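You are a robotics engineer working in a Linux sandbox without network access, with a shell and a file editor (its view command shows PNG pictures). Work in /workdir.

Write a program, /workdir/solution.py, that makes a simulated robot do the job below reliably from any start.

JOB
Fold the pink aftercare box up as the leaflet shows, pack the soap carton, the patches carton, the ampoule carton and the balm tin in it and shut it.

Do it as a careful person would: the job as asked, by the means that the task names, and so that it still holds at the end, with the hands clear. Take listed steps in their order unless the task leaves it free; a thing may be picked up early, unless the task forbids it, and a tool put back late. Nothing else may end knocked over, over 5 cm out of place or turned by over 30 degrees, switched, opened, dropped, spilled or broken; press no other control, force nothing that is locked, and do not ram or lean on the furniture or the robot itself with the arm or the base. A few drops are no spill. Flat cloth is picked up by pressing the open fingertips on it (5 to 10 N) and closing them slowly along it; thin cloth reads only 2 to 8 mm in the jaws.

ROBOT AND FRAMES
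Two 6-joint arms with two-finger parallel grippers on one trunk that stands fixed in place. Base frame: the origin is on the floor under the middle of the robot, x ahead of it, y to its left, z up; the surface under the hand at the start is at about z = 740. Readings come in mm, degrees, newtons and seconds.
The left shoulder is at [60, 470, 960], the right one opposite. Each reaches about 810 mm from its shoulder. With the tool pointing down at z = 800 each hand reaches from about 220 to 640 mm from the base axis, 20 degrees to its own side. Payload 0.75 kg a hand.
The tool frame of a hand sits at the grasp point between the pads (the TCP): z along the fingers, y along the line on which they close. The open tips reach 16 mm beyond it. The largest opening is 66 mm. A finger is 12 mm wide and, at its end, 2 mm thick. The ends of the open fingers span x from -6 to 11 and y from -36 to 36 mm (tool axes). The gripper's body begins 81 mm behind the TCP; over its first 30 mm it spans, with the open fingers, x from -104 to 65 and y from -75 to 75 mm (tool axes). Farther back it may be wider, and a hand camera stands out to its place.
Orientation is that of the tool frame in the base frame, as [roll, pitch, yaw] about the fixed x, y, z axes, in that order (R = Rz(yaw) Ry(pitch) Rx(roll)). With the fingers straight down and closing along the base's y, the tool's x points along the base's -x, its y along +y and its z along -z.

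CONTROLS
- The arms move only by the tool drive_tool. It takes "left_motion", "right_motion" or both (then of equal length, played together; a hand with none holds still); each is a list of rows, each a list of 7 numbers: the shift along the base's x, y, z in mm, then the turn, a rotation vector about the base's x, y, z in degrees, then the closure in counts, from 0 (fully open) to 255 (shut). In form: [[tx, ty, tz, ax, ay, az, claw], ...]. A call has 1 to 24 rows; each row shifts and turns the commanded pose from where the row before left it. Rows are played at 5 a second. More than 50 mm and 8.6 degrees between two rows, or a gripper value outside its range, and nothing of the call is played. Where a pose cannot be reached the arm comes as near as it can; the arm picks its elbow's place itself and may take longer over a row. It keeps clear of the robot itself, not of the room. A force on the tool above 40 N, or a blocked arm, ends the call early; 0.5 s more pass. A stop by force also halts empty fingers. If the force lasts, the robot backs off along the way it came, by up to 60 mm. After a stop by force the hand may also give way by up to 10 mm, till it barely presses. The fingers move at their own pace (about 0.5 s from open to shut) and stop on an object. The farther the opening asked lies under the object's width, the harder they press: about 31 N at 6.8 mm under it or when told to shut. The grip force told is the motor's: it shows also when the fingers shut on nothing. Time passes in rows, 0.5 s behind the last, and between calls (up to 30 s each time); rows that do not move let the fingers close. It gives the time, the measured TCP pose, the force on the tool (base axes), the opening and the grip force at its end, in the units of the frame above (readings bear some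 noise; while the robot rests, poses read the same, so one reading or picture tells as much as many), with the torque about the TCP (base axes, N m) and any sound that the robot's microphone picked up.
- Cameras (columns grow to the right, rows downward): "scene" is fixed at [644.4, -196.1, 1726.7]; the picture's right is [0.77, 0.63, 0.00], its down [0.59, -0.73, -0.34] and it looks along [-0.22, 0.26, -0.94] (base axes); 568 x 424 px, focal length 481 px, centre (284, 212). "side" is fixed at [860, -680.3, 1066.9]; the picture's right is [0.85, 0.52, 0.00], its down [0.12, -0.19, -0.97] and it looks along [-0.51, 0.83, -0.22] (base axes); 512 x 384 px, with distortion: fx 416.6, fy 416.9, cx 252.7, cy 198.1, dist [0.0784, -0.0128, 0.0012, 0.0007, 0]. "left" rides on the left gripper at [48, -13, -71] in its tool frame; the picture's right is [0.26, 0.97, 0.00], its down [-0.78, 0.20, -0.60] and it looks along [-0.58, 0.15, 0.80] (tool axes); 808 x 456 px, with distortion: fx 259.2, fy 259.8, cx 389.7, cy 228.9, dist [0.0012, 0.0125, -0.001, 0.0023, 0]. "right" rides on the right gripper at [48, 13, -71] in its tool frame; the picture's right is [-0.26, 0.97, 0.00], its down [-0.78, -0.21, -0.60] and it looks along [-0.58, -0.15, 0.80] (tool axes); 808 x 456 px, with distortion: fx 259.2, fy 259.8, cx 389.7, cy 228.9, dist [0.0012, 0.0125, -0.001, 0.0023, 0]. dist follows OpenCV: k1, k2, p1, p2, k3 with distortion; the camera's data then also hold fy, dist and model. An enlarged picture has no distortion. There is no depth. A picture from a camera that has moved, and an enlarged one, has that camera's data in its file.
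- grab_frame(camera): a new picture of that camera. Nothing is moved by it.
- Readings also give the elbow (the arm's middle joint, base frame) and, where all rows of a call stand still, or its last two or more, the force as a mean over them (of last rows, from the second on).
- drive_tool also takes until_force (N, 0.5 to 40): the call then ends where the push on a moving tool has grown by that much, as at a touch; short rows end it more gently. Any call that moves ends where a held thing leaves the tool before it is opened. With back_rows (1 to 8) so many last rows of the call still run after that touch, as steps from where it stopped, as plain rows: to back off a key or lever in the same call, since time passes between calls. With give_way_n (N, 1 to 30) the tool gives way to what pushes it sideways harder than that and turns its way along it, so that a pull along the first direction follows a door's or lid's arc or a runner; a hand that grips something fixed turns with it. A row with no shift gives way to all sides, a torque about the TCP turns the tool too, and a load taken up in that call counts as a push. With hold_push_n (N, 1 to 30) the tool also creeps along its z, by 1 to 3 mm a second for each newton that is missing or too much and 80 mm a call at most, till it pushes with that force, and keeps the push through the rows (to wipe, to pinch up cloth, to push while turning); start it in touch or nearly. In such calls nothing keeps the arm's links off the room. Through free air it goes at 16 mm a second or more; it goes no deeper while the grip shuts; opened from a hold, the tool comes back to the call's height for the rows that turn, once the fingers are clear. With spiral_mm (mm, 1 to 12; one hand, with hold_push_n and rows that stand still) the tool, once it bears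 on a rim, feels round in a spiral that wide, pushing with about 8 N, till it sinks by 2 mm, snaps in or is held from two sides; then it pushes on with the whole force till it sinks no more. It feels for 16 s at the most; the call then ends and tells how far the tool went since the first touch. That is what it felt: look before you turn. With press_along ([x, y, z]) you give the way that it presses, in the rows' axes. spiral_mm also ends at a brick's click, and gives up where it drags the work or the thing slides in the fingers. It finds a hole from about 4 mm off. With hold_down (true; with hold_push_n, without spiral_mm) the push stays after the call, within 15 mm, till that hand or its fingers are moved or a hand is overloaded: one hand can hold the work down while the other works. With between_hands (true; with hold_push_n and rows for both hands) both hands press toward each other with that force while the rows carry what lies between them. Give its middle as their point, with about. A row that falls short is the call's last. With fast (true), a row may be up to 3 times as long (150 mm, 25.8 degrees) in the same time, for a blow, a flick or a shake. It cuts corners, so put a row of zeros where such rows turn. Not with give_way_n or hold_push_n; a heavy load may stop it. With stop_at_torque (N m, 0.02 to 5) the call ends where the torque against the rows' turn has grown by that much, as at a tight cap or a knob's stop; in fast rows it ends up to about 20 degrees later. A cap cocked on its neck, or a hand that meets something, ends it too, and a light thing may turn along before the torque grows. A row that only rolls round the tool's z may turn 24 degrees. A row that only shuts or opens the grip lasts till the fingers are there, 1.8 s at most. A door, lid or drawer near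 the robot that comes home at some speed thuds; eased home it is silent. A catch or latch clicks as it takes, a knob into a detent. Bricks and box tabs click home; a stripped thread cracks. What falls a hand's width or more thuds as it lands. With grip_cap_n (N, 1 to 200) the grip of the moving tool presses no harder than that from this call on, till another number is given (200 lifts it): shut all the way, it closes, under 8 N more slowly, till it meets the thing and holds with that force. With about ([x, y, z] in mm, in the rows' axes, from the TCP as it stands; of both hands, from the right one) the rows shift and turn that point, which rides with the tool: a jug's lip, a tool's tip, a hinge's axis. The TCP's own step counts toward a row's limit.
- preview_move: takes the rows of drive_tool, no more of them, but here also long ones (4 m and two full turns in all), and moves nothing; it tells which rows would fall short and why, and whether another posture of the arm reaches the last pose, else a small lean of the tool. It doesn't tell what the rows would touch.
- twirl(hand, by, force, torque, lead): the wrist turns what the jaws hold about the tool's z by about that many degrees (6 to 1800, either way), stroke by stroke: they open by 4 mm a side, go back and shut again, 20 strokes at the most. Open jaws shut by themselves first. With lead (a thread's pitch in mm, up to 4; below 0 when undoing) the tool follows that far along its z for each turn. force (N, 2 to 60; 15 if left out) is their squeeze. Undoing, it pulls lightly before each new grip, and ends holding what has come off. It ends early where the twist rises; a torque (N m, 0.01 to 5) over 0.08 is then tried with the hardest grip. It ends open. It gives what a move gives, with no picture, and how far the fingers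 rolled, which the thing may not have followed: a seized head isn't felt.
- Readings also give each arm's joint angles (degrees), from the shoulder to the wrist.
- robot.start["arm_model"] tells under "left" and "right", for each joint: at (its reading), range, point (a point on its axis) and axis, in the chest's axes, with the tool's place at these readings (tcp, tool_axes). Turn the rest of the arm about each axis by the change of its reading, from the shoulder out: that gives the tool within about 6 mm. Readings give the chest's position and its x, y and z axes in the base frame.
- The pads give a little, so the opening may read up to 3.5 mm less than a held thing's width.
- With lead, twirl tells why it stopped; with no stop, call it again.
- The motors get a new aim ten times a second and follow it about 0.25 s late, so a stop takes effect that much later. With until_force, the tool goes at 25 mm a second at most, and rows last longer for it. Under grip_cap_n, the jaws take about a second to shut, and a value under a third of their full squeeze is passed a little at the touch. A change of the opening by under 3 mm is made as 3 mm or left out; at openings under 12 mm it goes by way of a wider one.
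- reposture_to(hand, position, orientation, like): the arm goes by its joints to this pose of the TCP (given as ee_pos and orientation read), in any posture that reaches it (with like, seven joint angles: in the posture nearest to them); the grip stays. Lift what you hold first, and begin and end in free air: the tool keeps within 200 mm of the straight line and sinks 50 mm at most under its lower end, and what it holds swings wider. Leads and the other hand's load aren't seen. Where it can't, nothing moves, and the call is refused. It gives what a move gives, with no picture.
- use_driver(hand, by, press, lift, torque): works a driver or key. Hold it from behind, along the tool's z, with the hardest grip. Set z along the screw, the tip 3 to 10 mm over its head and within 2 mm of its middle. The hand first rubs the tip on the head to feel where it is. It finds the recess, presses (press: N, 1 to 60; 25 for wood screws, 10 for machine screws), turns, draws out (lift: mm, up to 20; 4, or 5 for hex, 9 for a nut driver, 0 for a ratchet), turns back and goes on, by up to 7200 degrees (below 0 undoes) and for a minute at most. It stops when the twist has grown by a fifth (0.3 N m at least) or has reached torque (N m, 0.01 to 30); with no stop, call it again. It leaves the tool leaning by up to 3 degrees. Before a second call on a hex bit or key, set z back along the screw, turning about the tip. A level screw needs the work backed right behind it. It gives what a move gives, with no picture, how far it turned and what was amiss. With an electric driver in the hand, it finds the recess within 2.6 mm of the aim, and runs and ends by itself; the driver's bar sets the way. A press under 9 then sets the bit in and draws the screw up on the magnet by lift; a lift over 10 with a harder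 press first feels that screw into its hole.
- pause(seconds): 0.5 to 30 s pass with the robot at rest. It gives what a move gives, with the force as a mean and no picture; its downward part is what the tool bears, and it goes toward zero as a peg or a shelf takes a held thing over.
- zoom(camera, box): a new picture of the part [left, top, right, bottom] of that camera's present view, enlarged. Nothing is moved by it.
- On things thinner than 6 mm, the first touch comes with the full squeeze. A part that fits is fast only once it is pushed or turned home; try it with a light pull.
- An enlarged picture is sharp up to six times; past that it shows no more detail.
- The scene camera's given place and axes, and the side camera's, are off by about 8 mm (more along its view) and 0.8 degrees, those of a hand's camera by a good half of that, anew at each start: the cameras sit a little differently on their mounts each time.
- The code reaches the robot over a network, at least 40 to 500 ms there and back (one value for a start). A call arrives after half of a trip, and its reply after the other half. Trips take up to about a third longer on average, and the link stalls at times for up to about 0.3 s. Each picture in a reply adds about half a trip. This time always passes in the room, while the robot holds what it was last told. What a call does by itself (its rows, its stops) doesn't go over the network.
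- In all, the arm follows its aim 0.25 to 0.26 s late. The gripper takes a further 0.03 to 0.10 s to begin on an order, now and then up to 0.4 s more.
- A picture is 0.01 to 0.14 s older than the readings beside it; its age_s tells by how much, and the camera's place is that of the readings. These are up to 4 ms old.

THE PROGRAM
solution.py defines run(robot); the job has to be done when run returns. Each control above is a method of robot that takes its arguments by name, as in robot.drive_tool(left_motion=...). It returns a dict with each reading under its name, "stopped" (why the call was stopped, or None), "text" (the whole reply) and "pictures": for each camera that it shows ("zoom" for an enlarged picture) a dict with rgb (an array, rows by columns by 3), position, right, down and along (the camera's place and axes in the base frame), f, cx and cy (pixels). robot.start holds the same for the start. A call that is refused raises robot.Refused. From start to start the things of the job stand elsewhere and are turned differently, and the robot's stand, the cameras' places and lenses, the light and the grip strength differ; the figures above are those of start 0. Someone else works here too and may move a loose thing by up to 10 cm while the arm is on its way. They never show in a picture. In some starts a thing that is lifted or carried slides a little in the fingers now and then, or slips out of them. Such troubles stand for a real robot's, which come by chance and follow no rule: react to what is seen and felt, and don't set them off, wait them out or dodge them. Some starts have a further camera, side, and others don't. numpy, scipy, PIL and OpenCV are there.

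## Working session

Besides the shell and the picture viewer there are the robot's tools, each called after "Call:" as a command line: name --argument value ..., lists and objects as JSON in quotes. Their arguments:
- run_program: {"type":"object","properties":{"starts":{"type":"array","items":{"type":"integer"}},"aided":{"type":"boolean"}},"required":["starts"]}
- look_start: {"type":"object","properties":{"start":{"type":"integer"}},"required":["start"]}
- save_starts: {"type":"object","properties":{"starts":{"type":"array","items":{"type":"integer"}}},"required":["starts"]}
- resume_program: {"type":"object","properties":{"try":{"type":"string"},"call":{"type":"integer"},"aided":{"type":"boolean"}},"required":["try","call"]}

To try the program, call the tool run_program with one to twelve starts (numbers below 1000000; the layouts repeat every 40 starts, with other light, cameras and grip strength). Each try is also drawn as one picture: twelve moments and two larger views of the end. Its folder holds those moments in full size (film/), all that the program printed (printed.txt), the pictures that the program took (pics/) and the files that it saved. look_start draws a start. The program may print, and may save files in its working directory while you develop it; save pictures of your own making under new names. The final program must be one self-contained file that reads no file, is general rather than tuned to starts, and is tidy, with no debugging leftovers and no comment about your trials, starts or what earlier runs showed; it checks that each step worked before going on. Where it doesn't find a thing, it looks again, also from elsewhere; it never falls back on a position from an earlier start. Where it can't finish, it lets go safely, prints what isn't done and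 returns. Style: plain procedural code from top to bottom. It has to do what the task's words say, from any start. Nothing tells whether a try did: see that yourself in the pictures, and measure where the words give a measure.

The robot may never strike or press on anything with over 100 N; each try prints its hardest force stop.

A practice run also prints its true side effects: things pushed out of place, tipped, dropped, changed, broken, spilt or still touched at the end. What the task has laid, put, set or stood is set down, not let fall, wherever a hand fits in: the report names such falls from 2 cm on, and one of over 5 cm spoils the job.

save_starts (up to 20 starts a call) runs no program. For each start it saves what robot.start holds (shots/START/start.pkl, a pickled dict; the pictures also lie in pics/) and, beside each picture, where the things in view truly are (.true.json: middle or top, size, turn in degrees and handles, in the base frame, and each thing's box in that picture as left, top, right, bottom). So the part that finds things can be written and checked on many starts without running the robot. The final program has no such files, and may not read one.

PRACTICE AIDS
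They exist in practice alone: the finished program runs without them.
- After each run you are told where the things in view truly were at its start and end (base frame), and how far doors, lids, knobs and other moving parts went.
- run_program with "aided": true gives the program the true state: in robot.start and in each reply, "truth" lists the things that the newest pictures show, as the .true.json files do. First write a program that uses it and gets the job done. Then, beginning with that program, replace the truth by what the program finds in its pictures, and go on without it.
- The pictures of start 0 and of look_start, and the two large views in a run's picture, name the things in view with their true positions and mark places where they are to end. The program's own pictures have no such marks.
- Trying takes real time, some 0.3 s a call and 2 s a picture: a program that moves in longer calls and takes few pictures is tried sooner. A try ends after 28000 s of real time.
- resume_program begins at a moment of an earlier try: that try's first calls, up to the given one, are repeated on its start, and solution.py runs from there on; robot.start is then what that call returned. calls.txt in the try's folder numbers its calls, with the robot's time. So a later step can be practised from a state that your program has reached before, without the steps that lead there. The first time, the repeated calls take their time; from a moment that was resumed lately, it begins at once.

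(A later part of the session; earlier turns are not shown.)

Call:
run_program --starts '[64,44,62,61,67,68,69,70]' --aided true

```text
start 64: the program ran to its end; ended at 543 s after 285 calls; force stops 0; side effects: none; picture: runs/093_start64/film.png
truly, at the start (base frame, mm): pink aftercare box middle [353.0, 144.0, 741.0], turned -43.0 degrees; soap carton middle [490.0, -91.0, 758.0], turned -43.0 degrees; pink aftercare box inside top [354.0, 145.0, 743.0], turned -43.0 degrees; patches carton middle [639.0, -79.0, 757.0], turned -43.0 degrees; ampoule carton middle [566.0, -11.0, 757.0], turned -43.0 degrees; balm tin middle [563.0, -159.0, 757.0], turned -43.0 degrees; pink aftercare box front wall middle [291.0, 76.0, 741.0], turned to -0.0 degrees (shut 90.0, open 0.0); pink aftercare box wall top middle [271.0, 55.0, 741.0], turned to -0.0 degrees (shut 90.0, open 0.0); pink aftercare box right front ear middle [373.0, 0.0, 741.0], turned to -0.0 degrees (shut 90.0, open 0.0); pink aftercare box right side middle [436.0, 68.0, 741.0], turned to -0.0 degrees (shut 90.0, open 0.0); pink aftercare box inner wall middle [252.0, 34.0, 741.0], turned to -0.0 degrees (shut 90.0, open 0.0); pink aftercare box left side middle [270.0, 220.0, 741.0], turned to -0.0 degrees (shut 90.0, open 0.0); pink aftercare box back wall middle [415.0, 212.0, 741.0], turned to -0.0 degrees (shut 90.0, open 0.0); pink aftercare box left front ear middle [208.0, 152.0, 741.0], turned to -0.0 degrees (shut 90.0, open 0.0); pink aftercare box right back ear middle [498.0, 136.0, 741.0], turned to 0.0 degrees (shut 90.0, open 0.0); pink aftercare box left back ear middle [333.0, 287.0, 741.0], turned to 0.0 degrees (shut 90.0, open 0.0)
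truly, at the end (base frame, mm): pink aftercare box middle [359.0, 105.0, 742.0], turned -25.0 degrees; soap carton middle [454.0, -45.0, 757.0], turned -52.0 degrees; pink aftercare box inside top [360.0, 106.0, 743.0], turned -25.0 degrees; patches carton middle [638.0, -79.0, 757.0], turned -43.0 degrees; ampoule carton middle [516.0, -57.0, 757.0], turned -50.0 degrees; balm tin middle [563.0, -159.0, 757.0], turned -43.0 degrees; pink aftercare box right front ear middle [422.0, -26.0, 741.0], turned to 0.0 degrees (shut 90.0, open 0.0); pink aftercare box right side middle [461.0, 58.0, 742.0], turned to -0.0 degrees (shut 90.0, open 0.0); aftercare board middle [564.0, -85.0, 744.0], turned -43.0 degrees; pink aftercare box front wall middle [321.0, 21.0, 742.0], turned to 0.0 degrees (shut 90.0, open 0.0); pink aftercare box wall top middle [308.0, -5.0, 742.0], turned to 0.2 degrees (shut 90.0, open 0.0); pink aftercare box inner wall middle [297.0, -31.0, 742.0], turned to 0.0 degrees (shut 90.0, open 0.0); pink aftercare box right back ear middle [499.0, 141.0, 742.0], turned to 0.1 degrees (shut 90.0, open 0.0); pink aftercare box left lid wing middle [361.0, 304.0, 760.0], turned to 90.6 degrees (shut 90.0, open 0.0); pink aftercare box back wall middle [398.0, 188.0, 742.0], turned to -0.0 degrees (shut 90.0, open 0.0); pink aftercare box left back ear middle [296.0, 235.0, 742.0], turned to 0.1 degrees (shut 90.0, open 0.0)
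truly, parts that move: pink aftercare box front wall turns from 90 (shut) to 0 (open) degrees: -0 at the start, -0.2 to 0.1 on the way, 0 at the end; pink aftercare box wall top turns from 90 (shut) to 0 (open) degrees: -0 at the start, -0 to 0.2 on the way, 0.2 at the end; pink aftercare box right front ear turns from 90 (shut) to 0 (open) degrees: -0 at the start, -0 to 0.3 on the way, 0 at the end; pink aftercare box right side turns from 90 (shut) to 0 (open) degrees: -0 at the start, -0 to 0.2 on the way, -0 at the end; pink aftercare box inner wall turns from 90 (shut) to 0 (open) degrees: -0 at the start, -0 to -0 on the way, 0 at the end; pink aftercare box left side turns from 90 (shut) to 0 (open) degrees: -0 at the start, -0 to 0.3 on the way, 0.2 at the end; pink aftercare box back wall turns from 90 (shut) to 0 (open) degrees: -0 at the start, -0.1 to -0 on the way, -0 at the end; pink aftercare box left front ear turns from 90 (shut) to 0 (open) degrees: -0 at the start, -0 to 1.2 on the way, 1.1 at the end

start 44: the program ran to its end; ended at 554 s after 281 calls; force stops 0; side effects: none; picture: runs/093_start44/film.png
truly, at the start (base frame, mm): pink aftercare box middle [357.0, 155.0, 741.0], turned -40.0 degrees; soap carton middle [477.0, -90.0, 758.0], turned -49.0 degrees; pink aftercare box inside top [358.0, 156.0, 743.0], turned -40.0 degrees; patches carton middle [626.0, -93.0, 757.0], turned -49.0 degrees; ampoule carton middle [560.0, -18.0, 757.0], turned -49.0 degrees; balm tin middle [543.0, -165.0, 757.0], turned -49.0 degrees; pink aftercare box back wall middle [416.0, 226.0, 741.0], turned to -0.0 degrees (shut 90.0, open 0.0); pink aftercare box right side middle [442.0, 83.0, 741.0], turned to -0.0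 degrees (shut 90.0, open 0.0); pink aftercare box left side middle [271.0, 227.0, 741.0], turned to -0.0 degrees (shut 90.0, open 0.0); pink aftercare box right back ear middle [501.0, 153.0, 741.0], turned to 0.0 degrees (shut 90.0, open 0.0); pink aftercare box front wall middle [297.0, 85.0, 741.0], turned to -0.0 degrees (shut 90.0, open 0.0); pink aftercare box left back ear middle [330.0, 297.0, 741.0], turned to 0.0 degrees (shut 90.0, open 0.0); pink aftercare box lid middle [472.0, 292.0, 741.0], turned to -0.0 degrees (shut 90.0, open 0.0); pink aftercare box wall top middle [278.0, 62.0, 741.0], turned to -0.0 degrees (shut 90.0, open 0.0); pink aftercare box right front ear middle [383.0, 12.0, 741.0], turned to -0.0 degrees (shut 90.0, open 0.0); pink aftercare box left front ear middle [211.0, 157.0, 741.0], turned to -0.0 degrees (shut 90.0, open 0.0)
truly, at the end (base frame, mm): pink aftercare box middle [359.0, 101.0, 742.0], turned -24.0 degrees; soap carton middle [442.0, -50.0, 758.0], turned -49.0 degrees; pink aftercare box inside top [359.0, 103.0, 743.0], turned -24.0 degrees; patches carton middle [626.0, -93.0, 757.0], turned -49.0 degrees; ampoule carton middle [509.0, -64.0, 757.0], turned -49.0 degrees; balm tin middle [543.0, -165.0, 757.0], turned -49.0 degrees; pink aftercare box right front ear middle [424.0, -29.0, 742.0], turned to 0.1 degrees (shut 90.0, open 0.0); pink aftercare box right side middle [461.0, 56.0, 742.0], turned to 0.1 degrees (shut 90.0, open 0.0); aftercare board middle [552.0, -92.0, 744.0], turned -49.0 degrees; pink aftercare box wall top middle [310.0, -10.0, 742.0], turned to 0.1 degrees (shut 90.0, open 0.0); pink aftercare box front wall middle [321.0, 17.0, 742.0], turned to 0.2 degrees (shut 90.0, open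 0.0); pink aftercare box inner wall middle [298.0, -36.0, 742.0], turned to -0.1 degrees (shut 90.0, open 0.0); pink aftercare box right back ear middle [498.0, 140.0, 742.0], turned to 0.2 degrees (shut 90.0, open 0.0); pink aftercare box left lid wing middle [358.0, 300.0, 760.0], turned to 92.9 degrees (shut 90.0, open 0.0); pink aftercare box back wall middle [396.0, 185.0, 742.0], turned to -0.1 degrees (shut 90.0, open 0.0); pink aftercare box left back ear middle [293.0, 230.0, 742.0], turned to 0.4 degrees (shut 90.0, open 0.0)
truly, parts that move: pink aftercare box back wall turns from 90 (shut) to 0 (open) degrees: -0 at the start, -0.1 to 0.1 on the way, -0.1 at the end; pink aftercare box right side turns from 90 (shut) to 0 (open) degrees: -0 at the start, -0 to 0.1 on the way, 0.1 at the end; pink aftercare box left side turns from 90 (shut) to 0 (open) degrees: -0 at the start, -0 to 0.1 on the way, 0.1 at the end; pink aftercare box right back ear turns from 90 (shut) to 0 (open) degrees: 0 at the start, 0 to 0.2 on the way, 0.2 at the end; pink aftercare box front wall turns from 90 (shut) to 0 (open) degrees: -0 at the start, -0 to 0.2 on the way, 0.2 at the end; pink aftercare box left back ear turns from 90 (shut) to 0 (open) degrees: 0 at the start, 0 to 0.4 on the way, 0.4 at the end; pink aftercare box lid turns from 90 (shut) to 0 (open) degrees: -0 at the start, -0.2 to 0.1 on the way, 0.1 at the end; pink aftercare box wall top turns from 90 (shut) to 0 (open) degrees: -0 at the start, -0 to 0.2 on the way, 0.1 at the end

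start 62: the program ran to its end; ended at 631 s after 300 calls; force stops 0; side effects: none; picture: runs/093_start62/film.png
truly, at the start (base frame, mm): pink aftercare box middle [315.0, 140.0, 741.0], turned -63.0 degrees; soap carton middle [481.0, -87.0, 758.0], turned -51.0 degrees; pink aftercare box inside top [316.0, 140.0, 743.0], turned -63.0 degrees; patches carton middle [629.0, -96.0, 757.0], turned -51.0 degrees; ampoule carton middle [566.0, -18.0, 757.0], turned -51.0 degrees; balm tin middle [543.0, -165.0, 757.0], turned -51.0 degrees; pink aftercare box back wall middle [397.0, 182.0, 741.0], turned to -0.0 degrees (shut 90.0, open 0.0); pink aftercare box right side middle [366.0, 40.0, 741.0], turned to -0.0 degrees (shut 90.0, open 0.0); pink aftercare box front wall middle [233.0, 97.0, 741.0], turned to -0.0 degrees (shut 90.0, open 0.0); pink aftercare box right back ear middle [448.0, 82.0, 741.0], turned to 0.0 degrees (shut 90.0, open 0.0); pink aftercare box left side middle [263.0, 239.0, 741.0], turned to -0.0 degrees (shut 90.0, open 0.0); pink aftercare box wall top middle [207.0, 84.0, 741.0], turned to -0.0 degrees (shut 90.0, open 0.0); pink aftercare box right front ear middle [284.0, -2.0, 741.0], turned to -0.0 degrees (shut 90.0, open 0.0); pink aftercare box left back ear middle [345.0, 281.0, 741.0], turned to 0.0 degrees (shut 90.0, open 0.0); pink aftercare box inner wall middle [182.0, 71.0, 741.0], turned to -0.0 degrees (shut 90.0, open 0.0); pink aftercare box left front ear middle [181.0, 196.0, 741.0], turned to -0.0 degrees (shut 90.0, open 0.0)
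truly, at the end (base frame, mm): pink aftercare box middle [348.0, 95.0, 742.0], turned -25.0 degrees; soap carton middle [443.0, -44.0, 757.0], turned -49.0 degrees; pink aftercare box inside top [349.0, 97.0, 743.0], turned -25.0 degrees; patches carton middle [629.0, -96.0, 757.0], turned -51.0 degrees; ampoule carton middle [510.0, -63.0, 757.0], turned -52.0 degrees; balm tin middle [543.0, -165.0, 757.0], turned -51.0 degrees; pink aftercare box right front ear middle [411.0, -36.0, 742.0], turned to 0.0 degrees (shut 90.0, open 0.0); pink aftercare box right side middle [450.0, 48.0, 742.0], turned to -0.0 degrees (shut 90.0, open 0.0); aftercare board middle [555.0, -92.0, 744.0], turned -51.0 degrees; pink aftercare box front wall middle [309.0, 11.0, 742.0], turned to 0.2 degrees (shut 90.0, open 0.0); pink aftercare box wall top middle [297.0, -15.0, 742.0], turned to 0.0 degrees (shut 90.0, open 0.0); pink aftercare box inner wall middle [285.0, -41.0, 742.0], turned to -0.0 degrees (shut 90.0, open 0.0); pink aftercare box right back ear middle [488.0, 131.0, 742.0], turned to 0.4 degrees (shut 90.0, open 0.0); pink aftercare box left lid wing middle [351.0, 295.0, 760.0], turned to 91.5 degrees (shut 90.0, open 0.0); pink aftercare box back wall middle [387.0, 179.0, 742.0], turned to -0.1 degrees (shut 90.0, open 0.0); pink aftercare box left back ear middle [285.0, 225.0, 742.0], turned to 0.4 degrees (shut 90.0, open 0.0)
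truly, parts that move: pink aftercare box back wall turns from 90 (shut) to 0 (open) degrees: -0 at the start, -0.1 to 0.1 on the way, -0.1 at the end; pink aftercare box right side turns from 90 (shut) to 0 (open) degrees: -0 at the start, -0 to 0.2 on the way, -0 at the end; pink aftercare box front wall turns from 90 (shut) to 0 (open) degrees: -0 at the start, -0.4 to 0.2 on the way, 0.2 at the end; pink aftercare box right back ear turns from 90 (shut) to 0 (open) degrees: 0 at the start, 0 to 0.5 on the way, 0.4 at the end; pink aftercare box left side turns from 90 (shut) to 0 (open) degrees: -0 at the start, -0 to 0.1 on the way, 0.1 at the end; pink aftercare box wall top turns from 90 (shut) to 0 (open) degrees: -0 at the start, -0 to 0.1 on the way, 0 at the end; pink aftercare box right front ear turns from 90 (shut) to 0 (open) degrees: -0 at the start, -0 to 0.3 on the way, 0 at the end; pink aftercare box left back ear turns from 90 (shut) to 0 (open) degrees: 0 at the start, 0 to 0.5 on the way, 0.4 at the end

start 61: the program ran to its end; ended at 732 s after 377 calls; force stops 0; side effects: none; picture: runs/093_start61/film.png
truly, at the start (base frame, mm): pink aftercare box middle [334.0, 142.0, 741.0], turned -44.0 degrees; soap carton middle [465.0, -54.0, 758.0], turned -66.0 degrees; pink aftercare box inside top [335.0, 143.0, 743.0], turned -44.0 degrees; patches carton middle [606.0, -100.0, 757.0], turned -66.0 degrees; ampoule carton middle [565.0, -9.0, 757.0], turned -66.0 degrees; balm tin middle [506.0, -145.0, 757.0], turned -66.0 degrees; pink aftercare box back wall middle [397.0, 209.0, 741.0], turned to -0.0 degrees (shut 90.0, open 0.0); pink aftercare box left back ear middle [316.0, 286.0, 741.0], turned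 to 0.0 degrees (shut 90.0, open 0.0); pink aftercare box right back ear middle [478.0, 131.0, 741.0], turned to 0.0 degrees (shut 90.0, open 0.0); pink aftercare box lid middle [458.0, 272.0, 741.0], turned to -0.0 degrees (shut 90.0, open 0.0); pink aftercare box left side middle [253.0, 220.0, 741.0], turned to -0.0 degrees (shut 90.0, open 0.0); pink aftercare box right side middle [415.0, 65.0, 741.0], turned to -0.0 degrees (shut 90.0, open 0.0); pink aftercare box front wall middle [270.0, 75.0, 741.0], turned to -0.0 degrees (shut 90.0, open 0.0); pink aftercare box left lid wing middle [387.0, 344.0, 741.0], turned to 0.0 degrees (shut 90.0, open 0.0); pink aftercare box right lid wing middle [533.0, 204.0, 741.0], turned to 0.0 degrees (shut 90.0, open 0.0); pink aftercare box wall top middle [250.0, 55.0, 741.0], turned to -0.0 degrees (shut 90.0, open 0.0)
truly, at the end (base frame, mm): pink aftercare box middle [345.0, 105.0, 742.0], turned -26.0 degrees; soap carton middle [442.0, 1.0, 756.0], turned -96.0 degrees; pink aftercare box inside top [345.0, 106.0, 743.0], turned -26.0 degrees; patches carton middle [639.0, -112.0, 757.0], turned -67.0 degrees; ampoule carton middle [481.0, -59.0, 757.0], turned -84.0 degrees; balm tin middle [538.0, -155.0, 757.0], turned -68.0 degrees; pink aftercare box right front ear middle [404.0, -28.0, 742.0], turned to 0.0 degrees (shut 90.0, open 0.0); pink aftercare box right side middle [445.0, 55.0, 742.0], turned to -0.0 degrees (shut 90.0, open 0.0); pink aftercare box front wall middle [303.0, 22.0, 742.0], turned to 0.0 degrees (shut 90.0, open 0.0); pink aftercare box right back ear middle [486.0, 137.0, 742.0], turned to 0.3 degrees (shut 90.0, open 0.0); pink aftercare box wall top middle [291.0, -4.0, 742.0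], turned to 0.1 degrees (shut 90.0, open 0.0); aftercare board middle [572.0, -89.0, 744.0], turned -67.0 degrees; pink aftercare box inner wall middle [278.0, -29.0, 742.0], turned to -0.0 degrees (shut 90.0, open 0.0); pink aftercare box back wall middle [386.0, 187.0, 742.0], turned to -0.0 degrees (shut 90.0, open 0.0); pink aftercare box left lid wing middle [352.0, 304.0, 760.0], turned to 89.7 degrees (shut 90.0, open 0.0); pink aftercare box right lid wing middle [500.0, 231.0, 760.0], turned to 88.0 degrees (shut 90.0, open 0.0)
truly, parts that move: pink aftercare box back wall turns from 90 (shut) to 0 (open) degrees: -0 at the start, -0.1 to -0 on the way, -0 at the end; pink aftercare box left back ear turns from 90 (shut) to 0 (open) degrees: 0 at the start, 0 to 0.9 on the way, 0.9 at the end; pink aftercare box right back ear turns from 90 (shut) to 0 (open) degrees: 0 at the start, 0 to 0.3 on the way, 0.3 at the end; pink aftercare box lid turns from 90 (shut) to 0 (open) degrees: -0 at the start, -0.1 to 0.1 on the way, 0 at the end; pink aftercare box left side turns from 90 (shut) to 0 (open) degrees: -0 at the start, -0 to 0.1 on the way, 0.1 at the end; pink aftercare box right side turns from 90 (shut) to 0 (open) degrees: -0 at the start, -0 to 0.9 on the way, -0 at the end; pink aftercare box front wall turns from 90 (shut) to 0 (open) degrees: -0 at the start, -0.1 to 0.3 on the way, 0 at the end; pink aftercare box left lid wing turns from 90 (shut) to 0 (open) degrees: 0 at the start, 0 to 152.6 on the way, 89.7 at the end
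Could not crease the wings: the blank does not slide into place

start 67: the program ran to its end; ended at 554 s after 316 calls; force stops 0; side effects: none; picture: runs/093_start67/film.png
truly, at the start (base frame, mm): pink aftercare box middle [328.0, 99.0, 741.0], turned -13.0 degrees; soap carton middle [474.0, -85.0, 758.0], turned -43.0 degrees; pink aftercare box inside top [328.0, 101.0, 743.0], turned -13.0 degrees; patches carton middle [623.0, -74.0, 757.0], turned -43.0 degrees; ampoule carton middle [550.0, -5.0, 757.0], turned -43.0 degrees; balm tin middle [547.0, -154.0, 757.0], turned -43.0 degrees; pink aftercare box back wall middle [349.0, 189.0, 741.0], turned to -0.0 degrees (shut 90.0, open 0.0); pink aftercare box right back ear middle [458.0, 163.0, 741.0], turned to 0.0 degrees (shut 90.0, open 0.0); pink aftercare box lid middle [369.0, 274.0, 741.0], turned to -0.0 degrees (shut 90.0, open 0.0); pink aftercare box right lid wing middle [468.0, 253.0, 741.0], turned to 0.0 degrees (shut 90.0, open 0.0); pink aftercare box right side middle [437.0, 73.0, 741.0], turned to -0.0 degrees (shut 90.0, open 0.0); pink aftercare box left back ear middle [240.0, 214.0, 741.0], turned to 0.0 degrees (shut 90.0, open 0.0); pink aftercare box left lid wing middle [271.0, 300.0, 741.0], turned to 0.0 degrees (shut 90.0, open 0.0); pink aftercare box left side middle [219.0, 125.0, 741.0], turned to -0.0 degrees (shut 90.0, open 0.0); pink aftercare box lid flap middle [388.0, 354.0, 741.0], turned to 0.0 degrees (shut 90.0, open 0.0); pink aftercare box front wall middle [307.0, 9.0, 741.0], turned to -0.0 degrees (shut 90.0, open 0.0)
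truly, at the end (base frame, mm): pink aftercare box middle [344.0, 82.0, 741.0], turned -19.0 degrees; soap carton middle [435.0, -37.0, 756.0], turned -49.0 degrees; pink aftercare box inside top [344.0, 84.0, 743.0], turned -19.0 degrees; patches carton middle [627.0, -77.0, 757.0], turned -42.0 degrees; ampoule carton middle [506.0, -58.0, 757.0], turned -49.0 degrees; balm tin middle [553.0, -158.0, 757.0], turned -43.0 degrees; pink aftercare box right front ear middle [419.0, -42.0, 742.0], turned to -0.0 degrees (shut 90.0, open 0.0); pink aftercare box right side middle [450.0, 45.0, 742.0], turned to 0.1 degrees (shut 90.0, open 0.0); aftercare board middle [554.0, -84.0, 744.0], turned -42.0 degrees; pink aftercare box front wall middle [313.0, -5.0, 741.0], turned to -0.0 degrees (shut 90.0, open 0.0); pink aftercare box wall top middle [304.0, -32.0, 742.0], turned to 0.1 degrees (shut 90.0, open 0.0); pink aftercare box inner wall middle [294.0, -59.0, 742.0], turned to -0.0 degrees (shut 90.0, open 0.0); pink aftercare box right back ear middle [480.0, 132.0, 742.0], turned to 0.1 degrees (shut 90.0, open 0.0); pink aftercare box left lid wing middle [326.0, 281.0, 760.0], turned to 89.8 degrees (shut 90.0, open 0.0); pink aftercare box back wall middle [374.0, 169.0, 741.0], turned to 0.0 degrees (shut 90.0, open 0.0); pink aftercare box left front ear middle [208.0, 32.0, 742.0], turned to 0.9 degrees (shut 90.0, open 0.0)
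truly, parts that move: pink aftercare box back wall turns from 90 (shut) to 0 (open) degrees: -0 at the start, -0.1 to -0 on the way, 0 at the end; pink aftercare box right back ear turns from 90 (shut) to 0 (open) degrees: 0 at the start, -0.1 to 0.1 on the way, 0.1 at the end; pink aftercare box lid turns from 90 (shut) to 0 (open) degrees: -0 at the start, -0 to 0.1 on the way, 0 at the end; pink aftercare box right lid wing turns from 90 (shut) to 0 (open) degrees: 0 at the start, 0 to 154 on the way, 91 at the end; pink aftercare box right side turns from 90 (shut) to 0 (open) degrees: -0 at the start, -0 to 0.2 on the way, 0.1 at the end; pink aftercare box left back ear turns from 90 (shut) to 0 (open) degrees: 0 at the start, 0 to 0.1 on the way, 0.1 at the end; pink aftercare box left lid wing turns from 90 (shut) to 0 (open) degrees: 0 at the start, 0 to 153.8 on the way, 89.8 at the end; pink aftercare box left side turns from 90 (shut) to 0 (open) degrees: -0 at the start, -0 to 0.1 on the way, 0.1 at the end

start 68: the program ran to its end; ended at 519 s after 297 calls; force stops 0; side effects: none; picture: runs/093_start68/film.png
truly, at the start (base frame, mm): pink aftercare box middle [336.0, 94.0, 741.0], turned -43.0 degrees; soap carton middle [473.0, -88.0, 758.0], turned -52.0 degrees; pink aftercare box inside top [337.0, 95.0, 743.0], turned -43.0 degrees; patches carton middle [622.0, -99.0, 757.0], turned -52.0 degrees; ampoule carton middle [560.0, -20.0, 757.0], turned -52.0 degrees; balm tin middle [535.0, -167.0, 757.0], turned -52.0 degrees; pink aftercare box back wall middle [398.0, 162.0, 741.0], turned to -0.0 degrees (shut 90.0, open 0.0); pink aftercare box lid middle [457.0, 226.0, 741.0], turned to -0.0 degrees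 (shut 90.0, open 0.0); pink aftercare box left back ear middle [316.0, 237.0, 741.0], turned to 0.0 degrees (shut 90.0, open 0.0); pink aftercare box right back ear middle [480.0, 85.0, 741.0], turned to 0.0 degrees (shut 90.0, open 0.0); pink aftercare box left side middle [253.0, 170.0, 741.0], turned to -0.0 degrees (shut 90.0, open 0.0); pink aftercare box left lid wing middle [385.0, 296.0, 741.0], turned to 0.0 degrees (shut 90.0, open 0.0); pink aftercare box right side middle [418.0, 18.0, 741.0], turned to -0.0 degrees (shut 90.0, open 0.0); pink aftercare box right lid wing middle [534.0, 159.0, 741.0], turned to 0.0 degrees (shut 90.0, open 0.0); pink aftercare box front wall middle [273.0, 26.0, 741.0], turned to -0.0 degrees (shut 90.0, open 0.0); pink aftercare box lid flap middle [513.0, 286.0, 741.0], turned to 0.0 degrees (shut 90.0, open 0.0)
truly, at the end (base frame, mm): pink aftercare box middle [344.0, 106.0, 742.0], turned -19.0 degrees; soap carton middle [436.0, -46.0, 757.0], turned -48.0 degrees; pink aftercare box inside top [345.0, 107.0, 743.0], turned -19.0 degrees; patches carton middle [621.0, -99.0, 757.0], turned -52.0 degrees; ampoule carton middle [505.0, -66.0, 757.0], turned -53.0 degrees; balm tin middle [534.0, -166.0, 757.0], turned -52.0 degrees; pink aftercare box right front ear middle [420.0, -18.0, 741.0], turned to 0.0 degrees (shut 90.0, open 0.0); aftercare board middle [547.0, -93.0, 744.0], turned -52.0 degrees; pink aftercare box right side middle [450.0, 69.0, 742.0], turned to -0.0 degrees (shut 90.0, open 0.0); pink aftercare box wall top middle [305.0, -9.0, 742.0], turned to 0.1 degrees (shut 90.0, open 0.0); pink aftercare box front wall middle [314.0, 18.0, 742.0], turned to 0.0 degrees (shut 90.0, open 0.0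); pink aftercare box inner wall middle [295.0, -36.0, 742.0], turned to -0.0 degrees (shut 90.0, open 0.0); pink aftercare box right back ear middle [480.0, 156.0, 742.0], turned to 1.0 degrees (shut 90.0, open 0.0); pink aftercare box left lid wing middle [326.0, 305.0, 760.0], turned to 89.3 degrees (shut 90.0, open 0.0); pink aftercare box lid flap middle [426.0, 344.0, 759.0], turned to 55.7 degrees (shut 90.0, open 0.0); pink aftercare box lid middle [403.0, 275.0, 741.0], turned to 0.0 degrees (shut 90.0, open 0.0)
truly, parts that move: pink aftercare box back wall turns from 90 (shut) to 0 (open) degrees: -0 at the start, -0.1 to 0.2 on the way, -0.1 at the end; pink aftercare box lid turns from 90 (shut) to 0 (open) degrees: -0 at the start, -0 to 0.1 on the way, 0 at the end; pink aftercare box left back ear turns from 90 (shut) to 0 (open) degrees: 0 at the start, 0 to 0.2 on the way, 0.2 at the end; pink aftercare box right back ear turns from 90 (shut) to 0 (open) degrees: 0 at the start, 0 to 1.2 on the way, 1 at the end; pink aftercare box left side turns from 90 (shut) to 0 (open) degrees: -0 at the start, -0 to 0.1 on the way, 0.1 at the end; pink aftercare box left lid wing turns from 90 (shut) to 0 (open) degrees: 0 at the start, 0 to 151.3 on the way, 89.3 at the end; pink aftercare box right side turns from 90 (shut) to 0 (open) degrees: -0 at the start, -0 to 0.1 on the way, -0 at the end; pink aftercare box right lid wing turns from 90 (shut) to 0 (open) degrees: 0 at the start, 0 to 155.6 on the way, 91.7 at the end

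start 69: the program ran to its end; ended at 657 s after 339 calls; force stops 0; side effects: none; picture: runs/093_start69/film.png
truly, at the start (base frame, mm): pink aftercare box middle [348.0, 79.0, 741.0], turned -26.0 degrees; soap carton middle [477.0, -112.0, 758.0], turned -39.0 degrees; pink aftercare box inside top [349.0, 80.0, 743.0], turned -26.0 degrees; patches carton middle [624.0, -88.0, 757.0], turned -39.0 degrees; ampoule carton middle [546.0, -26.0, 757.0], turned -39.0 degrees; balm tin middle [555.0, -174.0, 757.0], turned -39.0 degrees; pink aftercare box back wall middle [388.0, 162.0, 741.0], turned to -0.0 degrees (shut 90.0, open 0.0); pink aftercare box inner wall middle [282.0, -56.0, 741.0], turned to -0.0 degrees (shut 90.0, open 0.0); pink aftercare box left side middle [247.0, 128.0, 741.0], turned to -0.0 degrees (shut 90.0, open 0.0); pink aftercare box left back ear middle [287.0, 210.0, 741.0], turned to 0.0 degrees (shut 90.0, open 0.0); pink aftercare box wall top middle [295.0, -30.0, 741.0], turned to -0.0 degrees (shut 90.0, open 0.0); pink aftercare box right front ear middle [408.0, -53.0, 741.0], turned to -0.0 degrees (shut 90.0, open 0.0); pink aftercare box front wall middle [308.0, -4.0, 741.0], turned to -0.0 degrees (shut 90.0, open 0.0); pink aftercare box lid middle [426.0, 240.0, 741.0], turned to -0.0 degrees (shut 90.0, open 0.0); pink aftercare box left front ear middle [207.0, 44.0, 741.0], turned to -0.0 degrees (shut 90.0, open 0.0); pink aftercare box left lid wing middle [337.0, 287.0, 741.0], turned to 0.0 degrees (shut 90.0, open 0.0)
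truly, at the end (base frame, mm): pink aftercare box middle [354.0, 108.0, 742.0], turned -20.0 degrees; soap carton middle [477.0, -112.0, 758.0], turned -39.0 degrees; pink aftercare box inside top [355.0, 110.0, 743.0], turned -20.0 degrees; patches carton middle [594.0, -201.0, 757.0], turned -25.0 degrees; ampoule carton middle [546.0, -26.0, 757.0], turned -39.0 degrees; balm tin middle [530.0, -204.0, 757.0], turned -59.0 degrees; aftercare board middle [550.0, -100.0, 744.0], turned -39.0 degrees; pink aftercare box left lid wing middle [340.0, 307.0, 760.0], turned to 91.6 degrees (shut 90.0, open 0.0); pink aftercare box left back ear middle [281.0, 233.0, 742.0], turned to 0.0 degrees (shut 90.0, open 0.0); pink aftercare box right front ear middle [428.0, -17.0, 742.0], turned to 0.1 degrees (shut 90.0, open 0.0); pink aftercare box lid flap middle [441.0, 346.0, 759.0], turned to 53.9 degrees (shut 90.0, open 0.0); pink aftercare box lid middle [416.0, 277.0, 741.0], turned to 0.0 degrees (shut 90.0, open 0.0); pink aftercare box back wall middle [386.0, 195.0, 742.0], turned to -0.1 degrees (shut 90.0, open 0.0); pink aftercare box right lid wing middle [493.0, 251.0, 760.0], turned to 91.7 degrees (shut 90.0, open 0.0); pink aftercare box left side middle [249.0, 147.0, 742.0], turned to 0.2 degrees (shut 90.0, open 0.0); pink aftercare box right side middle [460.0, 70.0, 742.0], turned to 0.1 degrees (shut 90.0, open 0.0)
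truly, parts that move: pink aftercare box back wall turns from 90 (shut) to 0 (open) degrees: -0 at the start, -0.1 to 0.1 on the way, -0.1 at the end; pink aftercare box inner wall turns from 90 (shut) to 0 (open) degrees: -0 at the start, -0 to -0 on the way, 0 at the end; pink aftercare box left side turns from 90 (shut) to 0 (open) degrees: -0 at the start, -0 to 0.2 on the way, 0.2 at the end; pink aftercare box left back ear turns from 90 (shut) to 0 (open) degrees: 0 at the start, 0 to 0.1 on the way, 0 at the end; pink aftercare box wall top turns from 90 (shut) to 0 (open) degrees: -0 at the start, -0 to 0.2 on the way, 0.2 at the end; pink aftercare box right front ear turns from 90 (shut) to 0 (open) degrees: -0 at the start, -0 to 0.3 on the way, 0.1 at the end; pink aftercare box front wall turns from 90 (shut) to 0 (open) degrees: -0 at the start, -0.2 to 0.1 on the way, 0.1 at the end; pink aftercare box lid turns from 90 (shut) to 0 (open) degrees: -0 at the start, -0.2 to -0 on the way, 0 at the end

start 70: the program ran to its end; ended at 625 s after 367 calls; force stops 0; side effects: none; picture: runs/093_start70/film.png
truly, at the start (base frame, mm): pink aftercare box middle [336.0, 112.0, 741.0], turned -50.0 degrees; soap carton middle [444.0, -91.0, 758.0], turned -51.0 degrees; pink aftercare box inside top [337.0, 114.0, 743.0], turned -50.0 degrees; patches carton middle [592.0, -100.0, 757.0], turned -51.0 degrees; ampoule carton middle [530.0, -22.0, 757.0], turned -51.0 degrees; balm tin middle [506.0, -169.0, 757.0], turned -51.0 degrees; pink aftercare box right front ear middle [336.0, -33.0, 741.0], turned to -0.0 degrees (shut 90.0, open 0.0); aftercare board middle [518.0, -96.0, 744.0], turned -51.0 degrees; pink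 aftercare box back wall middle [407.0, 171.0, 741.0], turned to -0.0 degrees (shut 90.0, open 0.0); pink aftercare box left side middle [264.0, 199.0, 741.0], turned to -0.0 degrees (shut 90.0, open 0.0); pink aftercare box front wall middle [265.0, 54.0, 741.0], turned to -0.0 degrees (shut 90.0, open 0.0); pink aftercare box left back ear middle [335.0, 257.0, 741.0], turned to 0.0 degrees (shut 90.0, open 0.0); pink aftercare box right side middle [407.0, 26.0, 741.0], turned to -0.0 degrees (shut 90.0, open 0.0); pink aftercare box wall top middle [243.0, 35.0, 741.0], turned to -0.0 degrees (shut 90.0, open 0.0); pink aftercare box left front ear middle [193.0, 140.0, 741.0], turned to -0.0 degrees (shut 90.0, open 0.0); pink aftercare box right back ear middle [478.0, 85.0, 741.0], turned to 0.0 degrees (shut 90.0, open 0.0)
truly, at the end (base frame, mm): pink aftercare box middle [340.0, 97.0, 742.0], turned -23.0 degrees; soap carton middle [458.0, -99.0, 758.0], turned -50.0 degrees; pink aftercare box inside top [340.0, 98.0, 743.0], turned -23.0 degrees; patches carton middle [535.0, -111.0, 757.0], turned -53.0 degrees; ampoule carton middle [542.0, -29.0, 757.0], turned -50.0 degrees; balm tin middle [521.0, -176.0, 757.0], turned -51.0 degrees; aftercare board middle [533.0, -103.0, 744.0], turned -50.0 degrees; pink aftercare box right front ear middle [407.0, -32.0, 742.0], turned to 1.0 degrees (shut 90.0, open 0.0); pink aftercare box right side middle [443.0, 53.0, 742.0], turned to 0.2 degrees (shut 90.0, open 0.0); pink aftercare box left lid wing middle [335.0, 296.0, 760.0], turned to 91.5 degrees (shut 90.0, open 0.0); pink aftercare box left back ear middle [272.0, 225.0, 742.0], turned to 0.1 degrees (shut 90.0, open 0.0); pink aftercare box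 lid flap middle [438.0, 329.0, 759.0], turned to 56.0 degrees (shut 90.0, open 0.0); pink aftercare box lid middle [409.0, 262.0, 741.0], turned to 0.0 degrees (shut 90.0, open 0.0); pink aftercare box right back ear middle [478.0, 138.0, 742.0], turned to 1.0 degrees (shut 90.0, open 0.0); pink aftercare box back wall middle [375.0, 182.0, 742.0], turned to -0.0 degrees (shut 90.0, open 0.0); pink aftercare box wall top middle [292.0, -15.0, 742.0], turned to 0.0 degrees (shut 90.0, open 0.0)
truly, parts that move: pink aftercare box right front ear turns from 90 (shut) to 0 (open) degrees: -0 at the start, -0 to 1 on the way, 1 at the end; pink aftercare box back wall turns from 90 (shut) to 0 (open) degrees: -0 at the start, -0.1 to 0.1 on the way, -0 at the end; pink aftercare box left side turns from 90 (shut) to 0 (open) degrees: -0 at the start, -0 to 0.1 on the way, 0.1 at the end; pink aftercare box front wall turns from 90 (shut) to 0 (open) degrees: -0 at the start, -0 to 0.2 on the way, 0.2 at the end; pink aftercare box left back ear turns from 90 (shut) to 0 (open) degrees: 0 at the start, 0 to 0.2 on the way, 0.1 at the end; pink aftercare box right side turns from 90 (shut) to 0 (open) degrees: -0 at the start, -0 to 0.2 on the way, 0.2 at the end; pink aftercare box wall top turns from 90 (shut) to 0 (open) degrees: -0 at the start, -0 to 0.1 on the way, 0 at the end; pink aftercare box left front ear turns from 90 (shut) to 0 (open) degrees: -0 at the start, -0 to 1 on the way, 1 at the end
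Could not crease the wings: the blank does not slide into place
```

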